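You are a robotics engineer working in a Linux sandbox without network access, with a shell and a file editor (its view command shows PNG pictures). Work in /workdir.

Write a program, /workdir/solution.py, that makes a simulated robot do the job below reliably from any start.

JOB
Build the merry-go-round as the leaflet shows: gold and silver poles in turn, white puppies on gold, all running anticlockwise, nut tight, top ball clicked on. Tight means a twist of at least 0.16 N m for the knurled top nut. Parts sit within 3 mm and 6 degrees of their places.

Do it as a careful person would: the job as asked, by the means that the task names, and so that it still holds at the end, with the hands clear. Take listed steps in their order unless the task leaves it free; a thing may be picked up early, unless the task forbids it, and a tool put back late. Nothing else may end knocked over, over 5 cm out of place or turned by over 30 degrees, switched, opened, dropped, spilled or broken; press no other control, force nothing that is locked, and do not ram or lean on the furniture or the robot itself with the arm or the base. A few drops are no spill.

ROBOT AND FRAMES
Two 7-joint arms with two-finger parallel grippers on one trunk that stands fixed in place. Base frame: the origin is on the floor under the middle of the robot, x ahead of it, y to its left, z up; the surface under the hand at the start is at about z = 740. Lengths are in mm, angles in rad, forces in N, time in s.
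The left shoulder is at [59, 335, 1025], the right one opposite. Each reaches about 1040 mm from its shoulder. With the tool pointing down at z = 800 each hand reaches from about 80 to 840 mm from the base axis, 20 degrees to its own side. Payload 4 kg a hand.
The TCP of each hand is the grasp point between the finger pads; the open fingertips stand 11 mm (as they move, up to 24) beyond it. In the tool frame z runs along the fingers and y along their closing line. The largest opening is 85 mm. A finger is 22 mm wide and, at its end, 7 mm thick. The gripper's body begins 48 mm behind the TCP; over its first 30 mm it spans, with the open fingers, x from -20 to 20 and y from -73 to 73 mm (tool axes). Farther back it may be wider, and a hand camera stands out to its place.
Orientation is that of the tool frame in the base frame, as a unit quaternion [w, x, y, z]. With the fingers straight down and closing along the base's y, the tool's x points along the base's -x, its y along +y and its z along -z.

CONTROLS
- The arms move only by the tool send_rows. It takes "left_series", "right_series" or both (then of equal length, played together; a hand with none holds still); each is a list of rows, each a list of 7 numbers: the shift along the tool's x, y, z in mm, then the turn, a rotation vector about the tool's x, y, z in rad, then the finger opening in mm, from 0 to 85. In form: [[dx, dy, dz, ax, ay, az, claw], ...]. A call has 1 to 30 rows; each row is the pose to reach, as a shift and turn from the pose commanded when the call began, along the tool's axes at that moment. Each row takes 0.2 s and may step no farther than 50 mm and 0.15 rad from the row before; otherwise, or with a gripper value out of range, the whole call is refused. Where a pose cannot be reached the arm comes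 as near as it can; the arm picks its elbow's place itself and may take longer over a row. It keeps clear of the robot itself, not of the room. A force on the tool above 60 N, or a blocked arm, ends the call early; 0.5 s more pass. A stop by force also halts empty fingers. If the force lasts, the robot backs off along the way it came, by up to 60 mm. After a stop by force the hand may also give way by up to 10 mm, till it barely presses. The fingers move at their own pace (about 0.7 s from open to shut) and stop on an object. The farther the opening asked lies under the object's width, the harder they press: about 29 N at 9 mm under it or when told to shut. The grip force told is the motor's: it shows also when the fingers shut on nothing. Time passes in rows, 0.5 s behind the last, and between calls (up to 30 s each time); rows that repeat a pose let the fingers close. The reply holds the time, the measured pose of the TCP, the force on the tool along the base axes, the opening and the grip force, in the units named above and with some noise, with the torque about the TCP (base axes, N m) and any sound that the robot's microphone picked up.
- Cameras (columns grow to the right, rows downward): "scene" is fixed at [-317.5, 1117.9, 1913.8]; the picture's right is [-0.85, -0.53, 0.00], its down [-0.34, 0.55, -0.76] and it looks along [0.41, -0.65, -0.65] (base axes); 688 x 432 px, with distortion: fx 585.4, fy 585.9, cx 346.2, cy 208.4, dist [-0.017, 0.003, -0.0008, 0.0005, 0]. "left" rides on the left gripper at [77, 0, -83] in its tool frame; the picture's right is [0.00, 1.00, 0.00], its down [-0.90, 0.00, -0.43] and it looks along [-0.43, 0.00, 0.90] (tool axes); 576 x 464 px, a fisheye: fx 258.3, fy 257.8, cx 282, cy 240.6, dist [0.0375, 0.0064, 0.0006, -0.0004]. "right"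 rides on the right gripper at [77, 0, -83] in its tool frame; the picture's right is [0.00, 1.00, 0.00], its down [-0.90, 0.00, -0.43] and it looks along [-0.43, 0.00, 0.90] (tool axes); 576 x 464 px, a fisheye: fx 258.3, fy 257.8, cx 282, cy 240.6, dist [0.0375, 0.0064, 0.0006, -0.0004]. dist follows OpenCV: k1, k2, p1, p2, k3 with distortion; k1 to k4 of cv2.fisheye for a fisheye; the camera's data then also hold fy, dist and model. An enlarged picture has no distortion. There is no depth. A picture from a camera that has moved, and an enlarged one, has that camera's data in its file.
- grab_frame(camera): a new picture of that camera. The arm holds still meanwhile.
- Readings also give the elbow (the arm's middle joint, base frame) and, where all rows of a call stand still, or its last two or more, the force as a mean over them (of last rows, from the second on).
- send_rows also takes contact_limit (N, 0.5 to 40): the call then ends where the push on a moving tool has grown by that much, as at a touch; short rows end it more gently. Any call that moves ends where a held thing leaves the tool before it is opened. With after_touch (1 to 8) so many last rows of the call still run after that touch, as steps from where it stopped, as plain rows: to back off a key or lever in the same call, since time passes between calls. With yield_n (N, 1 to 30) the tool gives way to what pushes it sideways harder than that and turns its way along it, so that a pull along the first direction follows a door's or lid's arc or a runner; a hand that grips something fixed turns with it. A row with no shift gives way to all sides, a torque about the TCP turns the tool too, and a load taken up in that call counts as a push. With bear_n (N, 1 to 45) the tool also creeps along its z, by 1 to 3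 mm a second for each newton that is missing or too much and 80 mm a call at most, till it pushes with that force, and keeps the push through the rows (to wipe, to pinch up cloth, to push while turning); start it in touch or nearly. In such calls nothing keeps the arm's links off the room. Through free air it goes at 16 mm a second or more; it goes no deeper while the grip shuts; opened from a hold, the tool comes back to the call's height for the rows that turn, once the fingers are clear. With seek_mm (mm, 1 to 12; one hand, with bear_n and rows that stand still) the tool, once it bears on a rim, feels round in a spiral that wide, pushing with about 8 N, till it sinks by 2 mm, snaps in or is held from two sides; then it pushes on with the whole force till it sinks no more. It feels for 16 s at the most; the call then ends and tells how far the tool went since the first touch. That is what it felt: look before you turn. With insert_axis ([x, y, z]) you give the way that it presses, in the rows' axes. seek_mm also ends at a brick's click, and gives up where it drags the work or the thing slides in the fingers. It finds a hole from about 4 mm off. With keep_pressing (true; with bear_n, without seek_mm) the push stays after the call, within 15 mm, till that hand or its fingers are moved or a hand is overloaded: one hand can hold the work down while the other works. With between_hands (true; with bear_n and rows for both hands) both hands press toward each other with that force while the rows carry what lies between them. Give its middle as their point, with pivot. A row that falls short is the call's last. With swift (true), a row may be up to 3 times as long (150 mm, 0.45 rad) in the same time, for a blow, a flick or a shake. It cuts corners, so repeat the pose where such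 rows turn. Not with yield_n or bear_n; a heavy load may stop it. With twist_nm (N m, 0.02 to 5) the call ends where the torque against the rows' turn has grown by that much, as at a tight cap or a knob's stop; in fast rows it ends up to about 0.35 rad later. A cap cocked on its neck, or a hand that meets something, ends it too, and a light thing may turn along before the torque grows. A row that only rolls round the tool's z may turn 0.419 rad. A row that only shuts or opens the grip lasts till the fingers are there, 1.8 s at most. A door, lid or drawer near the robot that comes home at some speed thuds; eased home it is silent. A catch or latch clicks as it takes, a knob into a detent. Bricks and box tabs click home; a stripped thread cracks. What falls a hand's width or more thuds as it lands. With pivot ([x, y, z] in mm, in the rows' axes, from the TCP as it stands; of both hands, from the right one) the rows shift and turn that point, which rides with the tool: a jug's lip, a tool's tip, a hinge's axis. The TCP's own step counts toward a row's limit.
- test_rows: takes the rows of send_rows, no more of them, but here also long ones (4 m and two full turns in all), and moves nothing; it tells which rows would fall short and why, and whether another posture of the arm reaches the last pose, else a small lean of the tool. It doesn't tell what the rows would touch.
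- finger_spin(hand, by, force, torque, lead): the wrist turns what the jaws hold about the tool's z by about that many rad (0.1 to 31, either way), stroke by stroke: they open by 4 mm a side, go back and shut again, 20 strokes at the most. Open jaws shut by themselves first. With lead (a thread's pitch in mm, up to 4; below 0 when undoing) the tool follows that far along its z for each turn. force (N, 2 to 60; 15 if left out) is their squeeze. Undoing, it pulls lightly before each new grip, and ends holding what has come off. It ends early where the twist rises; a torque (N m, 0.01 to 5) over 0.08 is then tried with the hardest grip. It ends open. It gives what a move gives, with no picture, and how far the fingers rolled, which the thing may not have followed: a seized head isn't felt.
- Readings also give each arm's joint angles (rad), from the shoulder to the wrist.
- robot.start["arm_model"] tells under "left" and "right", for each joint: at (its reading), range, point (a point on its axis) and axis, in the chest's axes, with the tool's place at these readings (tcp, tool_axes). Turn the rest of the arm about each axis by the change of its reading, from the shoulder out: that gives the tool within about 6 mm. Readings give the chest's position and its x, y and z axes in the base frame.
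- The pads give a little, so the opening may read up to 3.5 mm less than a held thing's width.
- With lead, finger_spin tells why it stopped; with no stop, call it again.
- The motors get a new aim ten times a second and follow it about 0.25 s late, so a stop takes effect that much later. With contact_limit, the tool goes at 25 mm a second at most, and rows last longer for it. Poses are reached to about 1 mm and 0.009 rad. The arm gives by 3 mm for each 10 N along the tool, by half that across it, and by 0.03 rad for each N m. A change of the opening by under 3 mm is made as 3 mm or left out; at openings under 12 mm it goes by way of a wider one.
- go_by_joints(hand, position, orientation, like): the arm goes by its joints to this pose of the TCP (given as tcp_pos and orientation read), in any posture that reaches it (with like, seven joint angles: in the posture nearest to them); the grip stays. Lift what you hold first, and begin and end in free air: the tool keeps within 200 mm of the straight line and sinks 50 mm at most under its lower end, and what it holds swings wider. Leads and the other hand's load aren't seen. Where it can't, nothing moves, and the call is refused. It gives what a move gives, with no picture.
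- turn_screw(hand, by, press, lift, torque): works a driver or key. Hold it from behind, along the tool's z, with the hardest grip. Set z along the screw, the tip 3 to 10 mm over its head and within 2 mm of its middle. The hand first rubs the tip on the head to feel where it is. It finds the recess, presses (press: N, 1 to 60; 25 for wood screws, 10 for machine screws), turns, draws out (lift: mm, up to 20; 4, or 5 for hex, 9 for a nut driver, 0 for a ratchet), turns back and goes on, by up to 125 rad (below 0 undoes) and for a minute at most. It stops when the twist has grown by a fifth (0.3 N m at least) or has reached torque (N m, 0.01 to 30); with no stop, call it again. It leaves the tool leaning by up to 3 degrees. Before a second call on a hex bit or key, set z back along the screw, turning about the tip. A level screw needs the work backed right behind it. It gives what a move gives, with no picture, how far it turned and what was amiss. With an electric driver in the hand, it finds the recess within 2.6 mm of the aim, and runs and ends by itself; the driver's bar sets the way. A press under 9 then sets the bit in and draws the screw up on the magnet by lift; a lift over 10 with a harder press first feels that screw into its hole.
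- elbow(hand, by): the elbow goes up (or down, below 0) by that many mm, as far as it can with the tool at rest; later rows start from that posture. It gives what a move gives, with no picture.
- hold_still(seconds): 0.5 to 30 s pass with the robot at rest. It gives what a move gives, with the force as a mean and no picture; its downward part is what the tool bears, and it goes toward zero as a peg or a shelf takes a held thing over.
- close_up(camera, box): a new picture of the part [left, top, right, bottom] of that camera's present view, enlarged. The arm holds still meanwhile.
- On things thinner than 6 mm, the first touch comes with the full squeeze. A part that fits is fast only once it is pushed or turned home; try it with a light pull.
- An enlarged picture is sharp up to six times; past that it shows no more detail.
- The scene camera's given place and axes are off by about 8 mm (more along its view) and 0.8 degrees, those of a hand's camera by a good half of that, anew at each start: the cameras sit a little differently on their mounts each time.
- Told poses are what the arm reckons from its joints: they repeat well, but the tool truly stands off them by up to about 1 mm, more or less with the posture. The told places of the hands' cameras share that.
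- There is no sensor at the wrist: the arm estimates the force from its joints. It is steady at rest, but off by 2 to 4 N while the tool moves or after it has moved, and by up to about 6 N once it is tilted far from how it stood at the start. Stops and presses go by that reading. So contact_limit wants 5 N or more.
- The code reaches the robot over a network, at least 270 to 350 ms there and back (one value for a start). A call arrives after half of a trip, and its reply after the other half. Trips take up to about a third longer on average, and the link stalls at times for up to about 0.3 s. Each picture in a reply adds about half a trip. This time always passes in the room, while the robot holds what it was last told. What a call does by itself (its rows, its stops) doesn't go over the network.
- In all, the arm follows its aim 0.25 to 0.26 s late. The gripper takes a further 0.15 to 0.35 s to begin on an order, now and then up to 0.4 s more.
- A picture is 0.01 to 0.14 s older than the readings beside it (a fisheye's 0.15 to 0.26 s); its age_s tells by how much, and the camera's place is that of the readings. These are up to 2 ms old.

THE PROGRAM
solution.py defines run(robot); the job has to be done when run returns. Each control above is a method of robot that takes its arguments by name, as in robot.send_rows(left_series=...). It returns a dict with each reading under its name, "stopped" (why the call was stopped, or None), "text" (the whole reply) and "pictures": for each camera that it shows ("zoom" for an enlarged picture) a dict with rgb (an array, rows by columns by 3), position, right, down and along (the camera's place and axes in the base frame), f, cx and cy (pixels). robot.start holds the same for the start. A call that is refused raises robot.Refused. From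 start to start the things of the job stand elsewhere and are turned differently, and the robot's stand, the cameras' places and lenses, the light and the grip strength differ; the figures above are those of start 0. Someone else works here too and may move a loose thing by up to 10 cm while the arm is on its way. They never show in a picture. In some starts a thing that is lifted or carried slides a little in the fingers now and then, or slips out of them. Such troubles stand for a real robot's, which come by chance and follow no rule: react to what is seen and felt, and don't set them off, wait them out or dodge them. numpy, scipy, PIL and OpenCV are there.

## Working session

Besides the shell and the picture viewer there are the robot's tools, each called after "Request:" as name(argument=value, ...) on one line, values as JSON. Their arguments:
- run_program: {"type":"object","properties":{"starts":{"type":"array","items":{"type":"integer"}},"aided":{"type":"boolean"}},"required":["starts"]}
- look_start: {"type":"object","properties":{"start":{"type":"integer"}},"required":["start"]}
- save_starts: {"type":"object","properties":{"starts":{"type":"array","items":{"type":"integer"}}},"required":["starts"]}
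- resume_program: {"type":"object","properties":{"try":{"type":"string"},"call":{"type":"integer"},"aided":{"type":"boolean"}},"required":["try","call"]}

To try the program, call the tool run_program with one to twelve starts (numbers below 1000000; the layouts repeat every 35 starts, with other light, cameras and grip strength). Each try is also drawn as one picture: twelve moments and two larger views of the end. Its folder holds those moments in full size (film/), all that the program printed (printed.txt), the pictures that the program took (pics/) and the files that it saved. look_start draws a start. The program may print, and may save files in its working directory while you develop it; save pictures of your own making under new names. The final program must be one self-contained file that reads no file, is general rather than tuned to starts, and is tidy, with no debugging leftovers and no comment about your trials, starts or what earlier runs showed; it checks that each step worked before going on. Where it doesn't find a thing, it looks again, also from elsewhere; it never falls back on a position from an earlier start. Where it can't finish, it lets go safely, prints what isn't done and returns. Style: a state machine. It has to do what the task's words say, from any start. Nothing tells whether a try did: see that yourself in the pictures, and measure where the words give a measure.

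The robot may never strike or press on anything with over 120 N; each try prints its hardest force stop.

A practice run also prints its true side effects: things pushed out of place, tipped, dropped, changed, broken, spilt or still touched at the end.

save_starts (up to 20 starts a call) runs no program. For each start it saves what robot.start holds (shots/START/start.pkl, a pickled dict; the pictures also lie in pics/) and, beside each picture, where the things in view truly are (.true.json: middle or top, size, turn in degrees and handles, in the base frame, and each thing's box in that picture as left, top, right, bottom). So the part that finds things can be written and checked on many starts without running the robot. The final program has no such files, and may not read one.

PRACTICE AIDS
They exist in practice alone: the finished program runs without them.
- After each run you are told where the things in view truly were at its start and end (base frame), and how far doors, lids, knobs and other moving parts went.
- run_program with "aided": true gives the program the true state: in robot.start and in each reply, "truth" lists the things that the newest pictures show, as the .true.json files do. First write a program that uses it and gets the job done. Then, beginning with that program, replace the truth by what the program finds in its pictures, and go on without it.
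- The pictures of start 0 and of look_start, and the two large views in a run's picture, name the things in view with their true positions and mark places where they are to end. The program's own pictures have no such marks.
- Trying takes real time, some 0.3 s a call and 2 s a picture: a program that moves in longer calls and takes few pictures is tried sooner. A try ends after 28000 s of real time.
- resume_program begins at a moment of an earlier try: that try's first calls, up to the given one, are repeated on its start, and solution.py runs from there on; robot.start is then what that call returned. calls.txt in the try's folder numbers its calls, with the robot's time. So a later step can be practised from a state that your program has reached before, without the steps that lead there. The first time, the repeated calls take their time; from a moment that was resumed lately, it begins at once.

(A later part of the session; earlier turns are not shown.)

```bash
cd /workdir/dev; cat src/60_plan.py; cat src/55_find.py
```

```text
# ---------------------------------------------------------------- planning

HOVER, WAITING = 11.0, np.array([300, 460, 1085.0])
Pick = namedtuple('Pick', 'hand style flip grip tool opening cost')


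def upward(T, height):
    """Poses from T up to this height over it, closer together at first."""
    return [shifted(T, Z * h) for h in (0, 5, 12, 22, 36, 60, 100, 150) if h < height] + [shifted(T, Z * height)]


@functools.cache
def guarded(opening):
    """The surface points of the fingers and of the rest of the hand, with the distance that each is to keep."""
    points = gripper(opening).skin[:, 0]
    behind = fingertip(opening) - points[:, 2]
    margins = np.interp(behind, [0, 4, 12, 30, 120], [-0.7, 1, 1, 2, 6])
    return [(points[part], margins[part]) for part in (behind < 40, behind >= 40)]


def crowding(scene, opening, poses, but=(), slack=0.0):
    """A cost that grows as the gripper comes nearer to things along these poses; infinite if too near."""
    rooms = []
    for T in poses:
        rooms.append([scene.clearance(carry(T, points), margins, but) for points, margins in guarded(round(opening))])
        if min(rooms[-1]) < -slack:
            return np.inf
    fingers, body = np.transpose(rooms)
    return 2.5 * np.exp(-fingers[1:].min(initial=30) / 2) + 2 * np.exp(-body.min() / 5)


def approach_height(thing):
    return 2 * min(thing.shape.radius, 25) + 5


def pick_cost(scene, thing, style, tool):
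    """The best opening for taking the thing with the tool at this pose, and what its narrowness costs."""
    if not np.isfinite(crowding(scene, style.width, [tool], [thing])):
        return np.inf, None
    for extra, cost in ((14, 0), (10, 0.3), (6, 1.0)):
        cost += crowding(scene, style.width + extra, upward(tool, approach_height(thing)))
        if np.isfinite(cost):
            return cost, style.width + extra
    return np.inf, None


def place_cost(scene, thing, width, seat, tool, entry, slack):
    """The best opening for letting go with the tool at this pose, and what narrowness and a blocked view cost."""
    path = upward(tool, entry + HOVER)
    down = crowding(scene, width, path, [thing], slack)
    sight = np.linspace(carry(path[-1], LENS[:3, 3]), carry(seat, thing.shape.middle) + Z * (entry + HOVER), 24)
    blind = 4.0 * (scene.clearance(sight, np.zeros(len(sight)), [thing]) < 7)
    for extra, cost in ((10, 0), (6, 0.5)) if np.isfinite(down) else ():
        cost += blind + max(down, crowding(scene, width + extra, path, [thing], slack))
        if np.isfinite(cost):
            return cost, width + extra
    return np.inf, None


def strain(hand, tool, height):
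    """How hard it is for the arm to come down to this pose; it keeps out of the place where the other one waits."""
    apart = np.linalg.norm((carry(tool, [0 * Z, -300 * Z]) - WAITING * [1, -hand.arm.side, 1])[:, :2], axis=1).min() - 200
    if apart < 0 or tool[2, 2] > 0.05:
        return np.inf
    effort = hand.arm.posture([shifted(tool, Z * height), tool], hand.angles)[1]
    return effort + 2 * np.exp(-apart / 25) if effort < MARGINAL or hand.load else np.inf


def distrust(thing, tool):
    """What it costs to grip in a way like those that have failed."""
    likeness = sum(np.exp(-np.linalg.norm((tool - T)[:3, 3]) / 25) * ([0, 4, 3] @ (tool[:3, :3] * T[:3, :3]).sum(0) ** 16) for T in thing.fumbles)
    return likeness if likeness < 16 else np.inf


def cheapest(options, cost_of):
    """The best of options that each start with a lower bound of their cost; cost_of gives the rest of it."""
    best = (np.inf, None, None)
    for bound, *option in sorted(options, key=lambda option: option[0]):
        if bound >= best[0] - 0.2 or not np.isfinite(bound):
            break
        cost, detail = cost_of(*option)
        if bound + cost < best[0]:
            best = (bound + cost, option, detail)
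    return best


Place = namedtuple('Place', 'seat opening cost')


def plan_place(hand, thing, width, grip, seat, entry):
    """The best way for the hand to put a part that it holds so into its seat, or None."""
    options, slack = [], hand.scene.slack + 1.2 * bool(hand.load)
    for turned in (seat @ spin for spin in thing.kind.seatings):
        tool = turned @ inverse(grip)
        options.append((strain(hand, tool, entry + HOVER + 15), turned, tool))
    cost, option, opening = cheapest(options, lambda *poses: place_cost(hand.scene, thing, width, *poses, entry, slack))
    return Place(option[0], opening, cost) if option else None


def plan_pick(hands, thing, grips, then=lambda *_: 0.0):
    """The best way to take the thing; `then` gives the cost of going on with a hand, style and grip."""
    options = []
    for hand, style, flip, side in itertools.product(hands, grips, thing.kind.flips, thing.kind.sides):
        tool = thing.T @ flip @ side @ inverse(style.grip)
        if tool[2, 2] < -0.45:
            cost = style.cost - hand.arm.side * tool[1, 3] / 250 + 3 * abs(tool[2, 1]) + distrust(thing, tool)
            options.append((cost + strain(hand, tool, approach_height(thing)), hand, style, flip, side, tool))
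    onward = {}

    def cost_of(hand, style, flip, side, tool):
        key = hand, id(style), id(side) if len(thing.kind.seatings) < len(thing.kind.sides) else None
        if key not in onward:
            onward[key] = then(hand, style, style.grip @ inverse(side))
        if not np.isfinite(onward[key]):
            return np.inf, None
        cost, opening = pick_cost(hand.scene, thing, style, tool)
        return cost + onward[key], opening

    cost, option, opening = cheapest(options, cost_of)
    if not option:
        return None
    hand, style, flip, side, tool = option
    return Pick(hand, style, flip, style.grip @ inverse(side), tool, opening, cost)


def obstacles(hands, thing, suspects):
    """The fewest of the suspects without which the thing could be gripped; the earlier ones are rather left."""
    def grippable(gone):
        with contextlib.ExitStack() as stack:
            for other in gone:
                stack.enter_context(other.supposed(None))
            return plan_pick(hands, thing, thing.grips)

    if not grippable(suspects):
        return []
    for spared in suspects:
        fewer = [other for other in suspects if other is not spared]
        suspects = fewer if grippable(fewer) else suspects
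    return suspects


def any_grips(scene, thing):
    """Grips for a part in an awkward place or pose; they are tried wherever two of its faces lie opposite."""
    dice, (points, normals), up = np.random.default_rng(0), thing.shape.skin.transpose(1, 0, 2), thing.T[2, :3]
    grips = []
    for k in dice.choice(np.flatnonzero(np.abs(normals @ up) < 0.72), 4000):
        closing, (tilt, across, depth) = normals[k], dice.uniform([-1.05, -10, 2], [1.05, 10, 9])
        approach = turn(closing, tilt) @ unit(closing * (closing @ up) - up)
        from_contact = inverse(pose(points[k], np.column_stack([np.cross(closing, approach), closing, approach])))
        local = carry(from_contact, points)
        x, y, z = local[(np.abs(local[:, 0] + across) < 11) & (local[:, 2] < depth)].T
        width = -y.min()
        if y.max() < 0.6 and 4 < width < 70 and np.hypot(x, z)[y < 0.6 - width].min() < 1.5 + 0.15 * width:
            point = points[k] - width / 2 * closing
            style = Style(width, point, pose([across, width / 2, fingertip(width) - depth]) @ from_contact,
                          np.linalg.norm(point - points.mean(0)) / 8 + abs(across) / 8 + 5 / depth)
            if np.isfinite(pick_cost(scene, thing, style, thing.T @ inverse(style.grip))[0]):
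                grips.append(style)
                if len(grips) == 60:
                    break
    return grips


def ways_out(scene, thing):
    """Level shifts that bring a hemmed-in part more into the open, the best first."""
    points = carry(thing.T, thing.shape.skin[::3, 0])
    bottom = points[:, 2].min() + 2
    body = points[points[:, 2] > bottom]
    walls = np.concatenate([carry(T, shape.skin[:, 0]) for shape, T in scene.solids([thing])])
    walls, ways = KDTree(walls[walls[:, 2] > bottom, :2]), []
    for way in map(flat, np.arange(24) * np.pi / 12):
        rubbing = 0.0
        for length in range(10, 101, 10):
            shift = length * way
            rubbing = max(rubbing, -scene.clearance(body + shift, np.zeros(len(body)), [thing]))
            if scene.inside_table(thing.middle + shift) > 50:
                ways.append((min(walls.query((body + shift)[:, :2])[0].mean(), 45) - 3 * rubbing - 0.05 * length, shift))
    present = walls.query(body[:, :2])[0].mean()
    return [shift for merit, shift in sorted(ways, key=lambda entry: -entry[0]) if merit > present - 6]


def plan_drag(hands, thing):
    """A hand, a pose in which its shut fingertips press on the part, and a shift that draws the part free; or None."""
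    scene, dice, presses = hands[0].scene, np.random.default_rng(len(thing.misses)), []
    points, normals = thing.shape.skin.transpose(1, 0, 2)
    tops = carry(thing.T, points[normals @ thing.T[2, :3] > 0.8])
    tops = tops[tops[:, 2] > np.median(tops[:, 2]) - 2]
    corners = np.array([(x, y, fingertip(0)) for x in (-9.5, 9.5) for y in (-6, 6)])
    for top, (yaw, side, lean) in zip(dice.choice(tops, 900), dice.uniform(0, [2 * np.pi, 2 * np.pi, 1], (900, 3))):
        R = turn(flat(side), lean) @ tool_axes(yaw)
        tool = pose(top - min(corners @ R.T, key=lambda corner: corner[2]), R)
        if len(presses) < 80 and np.isfinite(crowding(scene, 0, upward(tool, 100), [thing])):
            presses += [(strain(hand, tool, 40) + 2 * lean + np.linalg.norm(top - thing.middle) / 12, hand, tool) for hand in hands]
    presses = sorted((press for press in presses if np.isfinite(press[0])), key=lambda press: press[0])
    for shift, (_, hand, tool) in itertools.product(ways_out(scene, thing)[:60], presses):
        path = [shifted(tool, share * shift) for share in np.linspace(0.1, 1, 10)]
        if np.isfinite(crowding(scene, 0, path + upward(path[-1], 100), [thing]) + hand.arm.posture([tool, path[-1]])[1]):
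            return hand, tool, shift
    return None


def viewpoint(point, R, distance, sideways, downward):
    """The tool pose at which the camera sees the point in a given part of its picture."""
    sight = R @ LENS[:3, :3] @ unit([np.tan(sideways), np.tan(downward), 1])
    return pose(point - distance * sight - R @ LENS[:3, 3], R)


def plan_views(hand, shape, T, focus, radius, R, but):
    """Two tool poses with this orientation that show the shape round the focus from well apart, or None.

    For a fallen pole, only the angle round its axis counts.
    """
    scene, point, nearest = hand.scene, carry(T, focus), max(155, 3 * radius)
    solids, options = scene.solids(but), []
    fallen_pole = T[:3, 2] * (shape.half[2] > 5 * shape.half[0] and T[2, 2] < 0.8)
    for scale, sideways, downward in itertools.product((1, 1.3, 1.7), (-0.5, 0, 0.5), (-0.6, -0.3, 0, 0.2)):
        tool = viewpoint(point, R, scale * nearest, sideways, downward)
        eye = carry(tool, LENS[:3, 3])
        if unit(eye - point)[2] < 0.3 or hand.arm.posture([tool])[1] > 2.5 or hand.room(tool) < 27:
            continue
        edges = carry(T, shape.contour(carry(inverse(T), eye), 60, lambda p: np.linalg.norm(p - focus, axis=1) < radius)[0])
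        seen = np.ones(len(edges), bool)
        for body, place in hand.bodies(tool) + solids:
            seen[seen] = ~body.hides(carry(inverse(place), edges[seen]), carry(inverse(place), eye))
        if len(edges) and seen.mean() > 0.4:
            options.append((seen.mean() ** 2 / scale, eye - point - fallen_pole * (fallen_pole @ (eye - point)), tool))
    pairs = [(a[0] * b[0] * np.sin(min(angle_between(a[1], b[1]), 0.95)) ** 2, a[2], b[2])
             for a, b in itertools.combinations(options, 2) if angle_between(a[1], b[1]) > 0.45]
    if not pairs:
        return None
    return sorted(max(pairs, key=lambda pair: pair[0])[1:], key=lambda tool: np.linalg.norm(tool[:3, 3] - hand.T[:3, 3]))
# ---------------------------------------------------------------- finding

def grid(pace):
    return np.meshgrid(np.arange(100, 1000, pace), np.arange(-700, 700, pace), indexing='ij')


def best_views(views, point, count):
    """The views that look down on the point most steeply."""
    usable = [view for view in views if view.sees(point[None], [])[0]]
    return sorted(usable, key=lambda view: np.linalg.norm((view.eye - point)[:2]))[:count]


def mosaic(views, points, colour, solids):
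    """How much of a colour the views agree to see at these points, apart from that of known things."""
    votes, looks = np.zeros(points.shape[:-1]), np.full(points.shape[:-1], 0.02)
    for view in views:
        heed = view.frames(points) * unit(view.eye - points)[..., 2] ** 8
        votes += heed * view.sample(view.unexplained(colour, solids), points)
        looks += heed
    return votes / looks


def table_outline(views):
    """The corners of the rectangle that the green mat fills."""
    x, y = grid(8)
    green = mosaic(views, np.stack([x, y, np.full(x.shape, TABLE)], -1), GREEN, []) > 0.6
    green = cv2.morphologyEx(green.astype(np.uint8), cv2.MORPH_OPEN, np.ones((3, 3))) > 0
    return cv2.boxPoints(cv2.minAreaRect(np.float32(np.c_[x[green], y[green]])))


def blobs(views, kind, scene, but, level):
    """Places on the table where the kind's colour stands out in a patch of about its size, the clearest first."""
    size = np.sort(kind.shape.half)[1]
    pace = np.clip(size / 4, 3, 12)
    x, y = grid(pace)
    floor = scene.floor(np.stack([x, y, np.full(x.shape, TABLE)], -1), but) if level is None else np.full(x.shape, level)
    points = np.stack([x, y, floor + min(kind.shape.middle[2] + kind.shape.half[2], 25)], -1)
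    seen = mosaic(views, points, kind.colour, scene.solids(but))
    patch = cv2.GaussianBlur(seen, (0, 0), 0.5 * size / pace) - 0.8 * cv2.GaussianBlur(seen, (0, 0), 1.3 * size / pace)
    peaks = (patch == cv2.dilate(patch, np.ones((5, 5)))) & (patch > 0.03)
    peaks = [(height, place) for height, place in zip(patch[peaks], points[peaks])
             if scene.inside_table(place) > 0 and (size > 50 or scene.within_reach(place))]
    peaks.sort(key=lambda peak: -peak[0])
    return [place for height, place in peaks[:8 if size < 50 else 3] if height > 0.25 * peaks[0][0]]


def resting(shape, rests, place, floors):
    """The poses in which a thing may rest on one of these floors with its middle over the place."""
    return [shifted(rest, [*(place - carry(rest, shape.middle))[:2], floor]) for rest in rests for floor in floors]


def sightings(views, thing, scene, but, level=None):
    """Poses in which the thing may lie, on this level if it is known, the likeliest first with their likeness."""
    shape, solids = thing.shape, scene.solids(but)
    size = np.sort(shape.half)[1]
    pace, found = np.clip(size / 8, 2, 8), []
    for place in blobs(views, thing.kind, scene, but, level):
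        near = best_views(views, place, 3 if size < 50 else 5)
        for floor in (scene.floors(place, 20, but) if level is None else [level]) if near else ():
            start = scan(near, shape, resting(shape, thing.kind.usual_rests, place, [floor]), max(0.7 * size, 12), pace, solids)[1]
            T, quality = fit(near, shape, start, [5, 5, 3, 0.005, 0.005, 0.1], solids, 1.5 * pace)
            T = raised(T, start[2, 3])
            borne = level is not None or np.abs(scene.floors(carry(T, shape.middle), 6, but) - floor).min() < 7
            plausible = borne and (size > 50 or scene.gap(shape, T, but) > -7)
            found.append((scan(near, shape, [T], 2, 2, solids)[0] * (0.5 + 0.5 * quality) * (1 if plausible else 0.35), T))
    return sorted(found, key=lambda sighting: -sighting[0])


def presence(views, thing, scene):
    """How much the views look as if the thing were where it is thought to be."""
    if thing.T is None:
        return 0.0
    near = best_views(views, thing.middle, 3)
    return scan(near, thing.shape, [thing.T], 2, 2, scene.solids(scene.riders(thing)))[0] if near else 1.0


def find(views, things, scene, level=None):
    """Puts things where pictures from high above show them, the clearest first; a pose known so far is favoured."""
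    but, options = [rider for thing in things for rider in scene.riders(thing)], []
    taken = {twin: twin.middle[:2] for twin in scene.things
             if twin not in but and twin.T is not None and any(twin.kind is thing.kind for thing in things)}
    for thing in things:
        poses = [(1.5 * presence(views, thing, scene) + 0.08, thing.T)] if thing.T is not None else []
        for likeness, T in poses + [sighting for sighting in sightings(views, thing, scene, but, level) if sighting[0] > 0.04]:
            place = carry(T, thing.shape.middle)[:2]
            options.append((likeness * 0.4 ** sum(np.linalg.norm(place - miss[:2]) < 15 for miss in thing.misses), thing, T, place))
    for _, thing, T, place in sorted(options, key=lambda option: -option[0]):
        if thing not in taken and all(np.linalg.norm(place - other) > 18 for other in taken.values()):
            taken[thing] = place
            if thing.T is None or not np.allclose(T, thing.T):
                thing.put(T)


def about(T, point, R):
    """The pose T, turned by R about a point of its own frame."""
    centre = carry(T, point)
    return pose(centre - R @ centre, R) @ T


def best_of(fits):
    return max(fits, key=lambda found: found.quality)


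def with_neck(views, T, solids):
    """The fit of the top ball whose globe is about where T has it; its neck is sought where red shows beside that."""
    ways = [z * Z + np.sqrt(1 - z * z) * flat(2.4 * k) for k, z in enumerate(steps(-1, 1, 0.005))]
    starts = [about(T, GLOBE, least_turn(T[:3, 2], way)) for way in ways]
    necks, merit = np.array([carry(start, NECK.skin[::3, 0]) for start in starts]), 0
    for view in views:
        beside = np.linalg.norm(np.cross(carry(T, GLOBE) - view.eye, unit(necks - view.eye)), axis=-1) > 14
        merit += (beside * view.sample(view.unexplained(RED, solids) + view.colours[RED] - 1, necks)).sum(1)
    return best_of(fit(views, BALL.shape, starts[k], [1, 1, 1, 0.2, 0.2, 0.2], solids, 3, pivot=GLOBE) for k in np.argsort(-merit)[:3])


def propped(views, thing, floors, solids):
    """Likely poses of a thing that leans on others: the best of all attitudes are varied to find better ones."""
    shape, dice = thing.shape, np.random.default_rng(len(thing.misses))

    def ranked(starts, reach, pace):
        return sorted((scan(views, shape, [T], reach, pace, solids) for T in starts), key=lambda found: -found[0])[:14]

    attitudes = Rotation.random(700 // len(floors), dice).as_matrix()
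    best = ranked(resting(shape, [standing(shape, R) for R in attitudes], thing.middle, floors), *((32, 4) if shape.radius < 60 else (48, 8)))
    for spread in (0.2, 0.13, 0.08):
        varied = [shifted(about(T, shape.middle, turn(dice.normal(size=3), spread)), 20 * spread * dice.normal(0.3) * Z)
                  for _, T in best for _ in range(9)]
        best = ranked([T for _, T in best] + varied, 6, 2)
    return [T for _, T in best[:7]]


def measured(views, thing, scene):
    """The pose of a loose thing from close views; it is first sought as it lay, then at rest near there, then in any pose."""
    shape, solids = thing.shape, scene.solids(scene.riders(thing))

    def rated(T, lean, reach):
        T, quality = fit(views, shape, T, [3, 3, 3, lean, lean, 0.1], solids, reach)
        shown = np.prod([likeness(view, shape, T, np.zeros((1, 3)), solids, 1)[1] + 0.02 for view in views]) ** (1 / len(views))
        borne = 1 - 0.25 * ramp(abs(scene.gap(shape, T, scene.riders(thing))), 6, 9)
        return Fit(T, float(quality * borne * ramp(shown, 0.1, 0.35) * ramp(scan(views, shape, [T], 1, 1, solids)[0], 0.05, 0.2)))

    def settled(start):
        free = rated(rated(start, 0.001, 3).T, 0.15, 2.5)
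        if thing.kind is BALL:
            return rated(with_neck(views, free.T, solids).T, 0.15, 1.5)
        slope = angle_between(free.T[:3, 2], Z)
        rest = min((angle_between(rest[:3, 2], Z) for rest in thing.kind.rests), key=lambda angle: abs(angle - slope))
        if abs(rest - slope) > 0.12 or thing.kind in POLES:
            return free
        level = rated(about(free.T, shape.middle, turn(unit(np.cross(Z, free.T[:3, 2])), rest - slope)), 0.001, 1.5)
        return level if level.quality > free.quality - 0.05 else free

    def leaning(start):
        T = fit(views, shape, start, [4, 4, 4, 0.2, 0.2, 0.2], solids, max(4, shape.radius / 8)).T
        if thing.kind is TURNTABLE:
            face_up = T if T[2, 2] > 0 else T @ overturned(3)
            T = scan(views, shape, [face_up @ spin for spin in spins(15, np.pi / 3)], 0, 1, solids)[1]
        for alike in POLE_LOOKALIKES if thing.kind in POLES else ():
            T = best_of(fit(views, shape, T @ other, [1, 1, 1, 0.03, 0.03, 0.03], solids, 1.5) for other in alike).T
        return rated(rated(T, 0.15, 2.5).T, 0.15, 1.5)

    best = settled(thing.T)
    if best.quality < SURE:
        turns = [about(thing.T, shape.middle, turn(Z, angle)) for angle in (0, 0.12, -0.12, np.pi)]
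        best = best_of([best] + [settled(scan(views, shape, starts, 6, 1, solids)[1]) for starts in (turns[:1], turns[1:])])
    if best.quality < GOOD + 0.05:
        starts = resting(shape, thing.kind.rests, thing.middle, scene.floors(thing.middle, 12, [thing]))
        starts += [about(shifted(starts[0], 8 * Z), shape.middle, turn(flat(angle), lean))
                   for angle in np.arange(8) * np.pi / 4 for lean in (0.2, 0.45)]
        ranked = sorted((scan(views, shape, [T], 16, 2, solids) for T in starts), key=lambda found: -found[0])
        best = best_of([best] + [settled(T) for _, T in ranked[:5]])
    if best.quality < GOOD and thing.misses:
        best = best_of([best, *map(leaning, propped(views, thing, scene.floors(thing.middle, 25, [thing]), solids))])
    if thing.kind is NUT:
        neck_down, neck_up = sorted((best, settled(best.T @ overturned(8))), key=lambda found: found.T[2, 2], reverse=True)
        best = neck_up if neck_up.quality > neck_down.quality - 0.17 else neck_down
    return best


def located(views, shape, starts, reach, doubt, solids, **options):
    """The pose of a part of the merry-go-round, which lies near one of the starts, most likely the first."""
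    return best_of(fit(views, shape, T, doubt, solids, 3, **options)
                   for T in (starts[0], scan(views, shape, starts, reach, 1, solids)[1]))


def leanings(upright):
    """Poses that a pole may have within the play of its socket, the upright one first."""
    return [upright] + [about(upright, 5 * Z, turn(upright[:3, :3] @ [a, b, 0], 0.03))
                        for a, b in itertools.product(range(-2, 3), repeat=2) if a or b]


def in_fingers(view, shape, grip, pivot, solids):
    """The pose of a held part, which may have slid down and swung between the pads; the ball may also have rolled."""
    closing, expected = view.tool[:3, 1], view.tool @ grip
    level = unit(np.cross(closing, Z))
    axes = np.column_stack([level, closing, np.cross(level, closing)])

    def settled(sag, swing, roll, loose):
        start = about(shifted(expected, -sag * Z), pivot, turn(closing, swing) @ turn(level, roll))
        T, quality = fit([view], shape, start, [0.4, 0.8, 0.6 * loose, 0.01 + abs(roll) / 4, 0.015 * loose, 0.01], solids, 1 + loose / 2, axes, pivot)
        return Fit(T, quality - 0.03 * (loose > 1) - 0.3 * np.hypot(swing, roll))

    best = settled(0, 0, 0, 1)
    swings = (0,) if best.quality > GOOD else (0, 0.07, -0.07, 0.16, -0.16)
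    rolls = (0, 0.2, -0.2) if shape is BALL.shape else (0,)
    for sags in np.arange(0, 25, 2.5).reshape(2, -1):
        best = best_of([best] + [settled(*slip, 3) for slip in itertools.product(sags, swings, rolls)])
        if best.quality > GOOD + 0.05 and np.linalg.norm(carry(best.T, pivot) - carry(expected, pivot)) < 6:
            break
    return best
```

```bash
cd /workdir/dev; cat src/50_hand.py; cat stub_doubt.py
```

```text
# ---------------------------------------------------------------- hands

SWING_ROOM, ABOVE_ALL = 22.0, 1165.0


class Stuck(Exception):
    """A step could not be carried out as planned."""


class Unseen(Stuck):
    """There is no place from which the camera would see a thing well."""


class Scene:
    """What is known of the things on the table. `slack` is how much of the usual distance to them may be given up."""

    def __init__(self):
        self.things, self.hands, self.table, self.snapped, self.slack = [], [], None, False, 0.0

    def solids(self, but=()):
        return [(thing.shape, thing.T) for thing in self.things if thing.T is not None and thing not in but]

    def riders(self, carrier):
        return [thing for thing in self.things if thing.rides_on(carrier)]

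    def within_reach(self, point):
        return any(np.linalg.norm((point - hand.arm.shoulder)[:2]) < 740 for hand in self.hands)

    def inside_table(self, point):
        return cv2.pointPolygonTest(self.table, (float(point[0]), float(point[1])), True)

    def floor(self, points, but=()):
        """The height at which a thing would come to lie under each of these points."""
        decks = [thing.T[2, 3] + thing.kind.deck(*np.moveaxis(carry(inverse(thing.T), points)[..., :2], -1, 0))
                 for thing in self.things if thing.kind.deck and thing.T is not None and thing not in but]
        return np.max([np.full(points.shape[:-1], TABLE), *decks], axis=0)

    def floors(self, place, reach, but):
        """The heights that the floor has within this reach of the place."""
        heights = self.floor(place + reach * np.array([0 * X, X, -X, Y, -Y]), but)
        return [height for k, height in enumerate(heights) if (np.abs(heights[:k] - height) > 6).all()]

    def spare_places(self, part):
        """Places on the table that are free for the part, the roomiest and handiest first, left and right in turn."""
        taken = np.concatenate([carry(T, shape.skin[::5, 0]) for shape, T in self.solids([part])])[:, :2]
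        size, merits = part.shape.radius, []
        for place in (np.array([x, y, TABLE]) for x in range(240, 700, 20) for y in range(-560, 561, 20)):
            room = min(np.linalg.norm(taken - place[:2], axis=1).min() - size, 2 * self.inside_table(place) - 1.5 * size)
            if room > 10:
                merits.append((min(room, 90) - 0.1 * np.hypot(place[0] - 430, abs(place[1]) - 200), place))
        places = [place for _, place in sorted(merits, key=lambda entry: -entry[0])]
        while places:
            yield places[0]
            rest = [place for place in places if np.linalg.norm(place - places[0]) > 70]
            places = sorted(rest, key=lambda place: (place[1] > 0) == (places[0][1] > 0))

    def clearance(self, points, margins, but=()):
        """The least distance of the points from the table and the things, beyond their margins."""
        least = (points[:, 2] - TABLE - margins).min()
        low, high = points.min(0), points.max(0)
        for shape, T in self.solids(but):
            middle = carry(T, shape.middle)
            if np.linalg.norm(middle - np.clip(middle, low, high)) < shape.radius + 30:
                local = carry(inverse(T), points)
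                near = (np.abs(local - shape.middle) < shape.half + 30 + margins[:, None]).all(1)
                if near.any():
                    least = min(least, (shape.distance(local[near]) - margins[near]).min())
        return min(least, 30)

    def gap(self, shape, T, but):
        """How far a shape with this pose is from touching anything; below zero if it would cut into something."""
        return self.clearance(carry(T, shape.skin[:, 0]), np.zeros(len(shape.skin)), but)


def between(start, end, share):
    swing = rotvec(start[:3, :3].T @ end[:3, :3])
    return pose(start[:3, 3] + share * (end[:3, 3] - start[:3, 3]), start[:3, :3] @ turn(swing, share))


def steps_between(start, end, length, angle):
    return max(1, int(np.ceil(max(np.linalg.norm(end[:3, 3] - start[:3, 3]) / length,
                                  np.linalg.norm(rotvec(start[:3, :3].T @ end[:3, :3])) / angle))))


def raised(T, level):
    return shifted(T, Z * max(0.0, level - T[2, 3]))


class Hand:
    """One arm with its gripper and camera. It holds `load`, whose pose in the tool frame is `grip`."""

    def __init__(self, robot, side, scene):
        self.robot, self.side, self.scene = robot, side, scene
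        start = robot.start
        self.arm = Arm(start['arm_model'][side], pose(start['chest position'], orthonormal(np.transpose(start['chest axes']))))
        self.fisheye = start['pictures'][side]
        self.green = table_colour(self.fisheye['rgb'])
        self.lens, self.claw, self.load, self.grip, self.held_width = LENS, 85.0, None, None, 0.0
        self.lost, self.dice = False, np.random.default_rng(0)
        self.read(start)

    def read(self, reply):
        w, x, y, z = reply[self.side + '_orientation']
        self.T = pose(reply[self.side + '_tcp_pos'], Rotation.from_quat([x, y, z, w]).as_matrix())
        self.angles = np.array(reply[self.side + '_joint angles'])
        self.width, self.force = reply[self.side + '_width'], np.array(reply[self.side + '_contact_force'])
        self.scene.snapped |= 'snap' in str(reply.get('heard'))
        if self.load and (self.width < self.held_width - 2.5 or 'left the tool' in (reply['stopped'] or '')):
            self.lost = True
            raise Stuck(f'the {self.unload().kind.name} slipped out of the fingers')
        return reply

    def unload(self):
        """Takes note that the load is no longer held, and gives it."""
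        part, self.load = self.load, None
        part.put(self.T @ self.grip)
        return part

    def row(self, T):
        step = inverse(self.T) @ T
        return [*step[:3, 3].tolist(), *rotvec(step[:3, :3]).tolist(), float(self.claw)]

    def send(self, rows, **options):
        return self.read(self.robot.send_rows(**{self.side + '_series': rows}, **options))

    def glide(self, goal, step=45.0, settle=2, **options):
        """Moves the tool straight to the goal; tells why it stopped short, if it did."""
        while True:
            count = steps_between(self.T, goal, step, 0.14)
            rows = [self.row(between(self.T, goal, k / count)) for k in range(1, count + 1)]
            last = count + settle <= 30
            stopped = self.send(rows + rows[-1:] * settle if last else rows[:25], **options)['stopped']
            if stopped or last:
                return stopped

    def set_claw(self, opening):
        self.claw = float(np.clip(opening, 0, 85))
        self.send([self.row(self.T)] * 2)

    def open_by(self, gap):
        self.set_claw(max(self.width, 6) + gap)

    def press_home(self):
        """Pushes down ever harder, till what is under the fingers snaps in."""
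        rest, top = self.force[2], self.T[2, 3]
        while not self.scene.snapped and self.force[2] - rest < 48 and top - self.T[2, 3] < 14:
            self.send([self.row(shifted(self.T, -1.5 * Z))] * 2)

    def draw(self, shift):
        """Bears down lightly on what is under the fingers and takes it along by a level shift."""
        shares = np.r_[np.zeros(8), np.linspace(0.05, 1, 20)]
        self.send([self.row(shifted(self.T, share * shift)) for share in shares], bear_n=6, insert_axis=(-self.T[2, :3]).tolist())

    def reaches(self, poses):
        return 'short' not in self.robot.test_rows(**{self.side + '_series': [self.row(T) for T in poses]})['text']

    def bodies(self, T):
        held = [(self.load.shape, T @ self.grip)] if self.load else []
        return [(gripper(round(min(self.width, 85))), T)] + held

    def surface(self, T):
        return np.concatenate([carry(place, shape.skin[::3, 0]) for shape, place in self.bodies(T)])

    def apart(self, points):
        """How far the points are from the other arm."""
        other = next(hand for hand in self.scene.hands if hand is not self)
        corners = [other.arm.shoulder - 250 * Z, *other.arm.forward(other.angles)[1], other.T[:3, 3]]
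        limbs = np.concatenate([np.linspace(start, end, 6) for start, end in itertools.pairwise(corners)])
        return np.linalg.norm(points[::10, None] - limbs, axis=2).min() - 110

    def room(self, T, joints=None):
        """How far the hand, its load and its forearm would be from everything else."""
        points = self.surface(T)
        margins = np.zeros(len(points))
        if joints is not None:
            points = np.concatenate([points, np.linspace(joints[1], joints[2], 12)])
            margins = np.concatenate([margins, np.full(12, 48.0)])
        return min(self.apart(points), self.scene.clearance(points, margins))

    def line_room(self, start, end):
        count = steps_between(start, end, 12, 0.1)
        return min(self.room(between(start, end, k / count)) for k in range(1, count + 1))

    def can_hold(self, T, then):
        """Whether the arm can take this pose well apart from the other arm, and as well as the poses that it is to go on to."""
        limit = MARGINAL if self.arm.posture(then)[1] < MARGINAL else np.inf
        return self.arm.posture([T, *then])[1] < limit and self.apart(self.surface(T)) > SWING_ROOM

    def swing_is_free(self, first, last):
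        count = int(np.abs(last - first).max() / 0.06) + 2
        path = [self.arm.forward(angles) for angles in np.linspace(first, last, count)]
        places = np.array([T[:3, 3] for T, _ in path])
        if (np.linalg.norm(places - np.linspace(places[0], places[-1], count), axis=1).max() > 170
                or places[:, 2].min() < min(places[0, 2], places[-1, 2]) - 40):
            return False
        return all(self.room(T, joints) > SWING_ROOM for T, joints in path)

    def swing(self, goal, angles, splits=2):
        """Goes by the joints to the goal; in halves, if the robot finds no way at one go."""
        x, y, z, w = Rotation.from_matrix(goal[:3, :3]).as_quat().tolist()
        try:
            self.read(self.robot.go_by_joints(hand=self.side, position=goal[:3, 3].tolist(), orientation=[w, x, y, z],
                                              like=angles.tolist()))
        except self.robot.Refused:
            if not splits:
                raise Stuck(f'the {self.side} arm finds no way') from None
            halfway = (self.angles + angles) / 2
            self.swing(self.arm.forward(halfway)[0], halfway, splits - 1)
            self.swing(goal, angles, splits - 1)

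    def unflip(self):
        """Leaves a posture with the wrist bent backward; only rows take the wrist through its straight position."""
        bends = [np.r_[self.angles[:4], 0, bend, self.angles[6]] for bend in np.linspace(-0.4, 0.6, 11)]
        self.swing(self.arm.forward(bends[0])[0], bends[0])
        self.send([self.row(self.arm.forward(angles)[0]) for angles in bends])
        if self.angles[5] < 0:
            raise Stuck(f'the {self.side} wrist stays bent backward')

    def rise(self, least, step, room=9):
        """Goes straight up by this much or more, till the hand and its load have this room."""
        height = least
        while height < 230 and self.room(shifted(self.T, Z * height)) < room:
            height += 10
        while height > 10 and self.can_hold(self.T, [self.T]) and not self.can_hold(shifted(self.T, Z * height), [self.T]):
            height -= 10
        if self.glide(shifted(self.T, Z * height), step):
            raise Stuck(f'the {self.side} hand is caught')

    def gates(self, T, then=()):
        """For ever higher levels, a pose over T up to there that the arm can get to from T in a straight line.

        Where the arm is too short for that or the other one is in the way, the pose is drawn in toward the shoulder.
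        """
        least, gate = min(2, self.room(T) - 1), T
        inward = unit((self.arm.shoulder - T[:3, 3]) * [1, 1, 0])
        for level in np.arange(780, 1240, 30):
            for back in (0, 40, 90, 160) if level > T[2, 3] else ():
                higher = shifted(raised(T, level), back * inward)
                if self.can_hold(higher, [T, *then]):
                    if self.line_room(T if back else gate, higher) > least:
                        gate = higher
                    break
            yield gate

    def route(self, first, last, detours):
        """Postures that lead freely from the first to the last, straight or by way of one more; or None."""
        if self.swing_is_free(first, last):
            return [last]
        steepest = max(-0.5, *(self.arm.forward(angles)[0][2, 2] + 0.1 for angles in (first, last)))
        for spread in np.linspace(0.1, 0.5, detours):
            via = (first + last) / 2 + spread * self.dice.normal(size=7) * [1, 1, 0.6, 1, 0.6, 1, 0]
            T, joints = self.arm.forward(via)
            if ((via > self.arm.low + 0.15) & (via < self.arm.high - 0.15)).all() and T[2, 2] < steepest and joints[1, 2] > 1080:
                if self.room(T, joints) > 28 and self.swing_is_free(first, via) and self.swing_is_free(via, last):
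                    return [via, last]
        return None

    def travel(self, goal, then=()):
        """Takes the tool through free air to the goal, in a posture from which it can go on to `then`.

        It takes the lowest free way; far above all things, the choice of the way may be left to the robot.
        """
        angles, strain = self.arm.posture([goal, *then], self.angles)
        if not np.isfinite(strain):
            raise Stuck(f'the {self.side} arm does not reach there')
        margin = min(10, self.room(self.T) - 1, self.room(goal) - 1)
        if (np.abs(angles - self.angles).max() < 0.8 and self.line_room(self.T, goal) > margin
                and self.reaches([goal, *then])):
            return self.arrive(goal)
        tried = None
        for detours in (0, 25):
            for start, end in zip(self.gates(self.T), self.gates(goal, then)):
                if tried == (start[2, 3], end[2, 3]) or min(self.room(start), self.room(end)) < SWING_ROOM:
                    continue
                tried = start[2, 3], end[2, 3]
                last = self.arm.posture([end, goal, *then], self.angles)[0]
                if not self.route(self.arm.nearest(start, self.angles), last, detours):
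                    continue
                if start[2, 3] > self.T[2, 3]:
                    self.glide(start, settle=0)
                route = self.route(self.angles, last, 4 * detours)
                if route:
                    for via in route[:-1]:
                        self.swing(self.arm.forward(via)[0], via)
                    self.swing(end, last)
                    return self.arrive(goal)
        if min(start[2, 3], end[2, 3]) < ABOVE_ALL:
            raise Stuck(f'the {self.side} arm has no free way')
        self.glide(start, settle=0)
        if self.angles[5] < 0:
            self.unflip()
            return self.travel(goal, then)
        self.swing(end, self.arm.posture([end, goal, *then], self.angles)[0], 0)
        return self.arrive(goal)

    def arrive(self, goal):
        stopped = self.glide(goal)
        if stopped or np.linalg.norm(self.T[:3, 3] - goal[:3, 3]) > 7:
            raise Stuck(f'the {self.side} arm did not arrive: {stopped}')

    def survey(self):
        return View(self.robot.grab_frame(camera=self.side)['pictures'][self.side], self)

    def look(self, point, radius):
        """An enlarged picture of the ball of this radius round the point."""
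        local = carry(inverse(self.T @ self.lens), point)
        size = np.array(self.fisheye['rgb'].shape[1::-1])
        half = np.clip(self.fisheye['f'] * radius / np.linalg.norm(local), 48, 200)
        middle = np.clip(pixels(self.fisheye, local), half, size - half)
        box = np.round([*(middle - half), *(middle + half)]).astype(int).tolist()
        return View(self.robot.close_up(camera=self.side, box=box)['pictures']['zoom'], self)
import sys; sys.path.insert(0,'/workdir/dev')
import harness
def doubt(part):
    n=part.kind.name
    return 0.25 if 'pole' in n else 0.35 if 'puppy' in n else 0.7
def drop(part):
    return 0.45 if 'puppy' in part.kind.name else 0
def run(robot):
    seed=int(abs(robot.start['left_tcp_pos'][0])*10)
    def then(P,job):
        harness.dropper(seed,drop)(P,job); P.PATIENCE=9; P.REWORKS=0
    harness.go(robot,setup=harness.doubter(seed,doubt,then))
```

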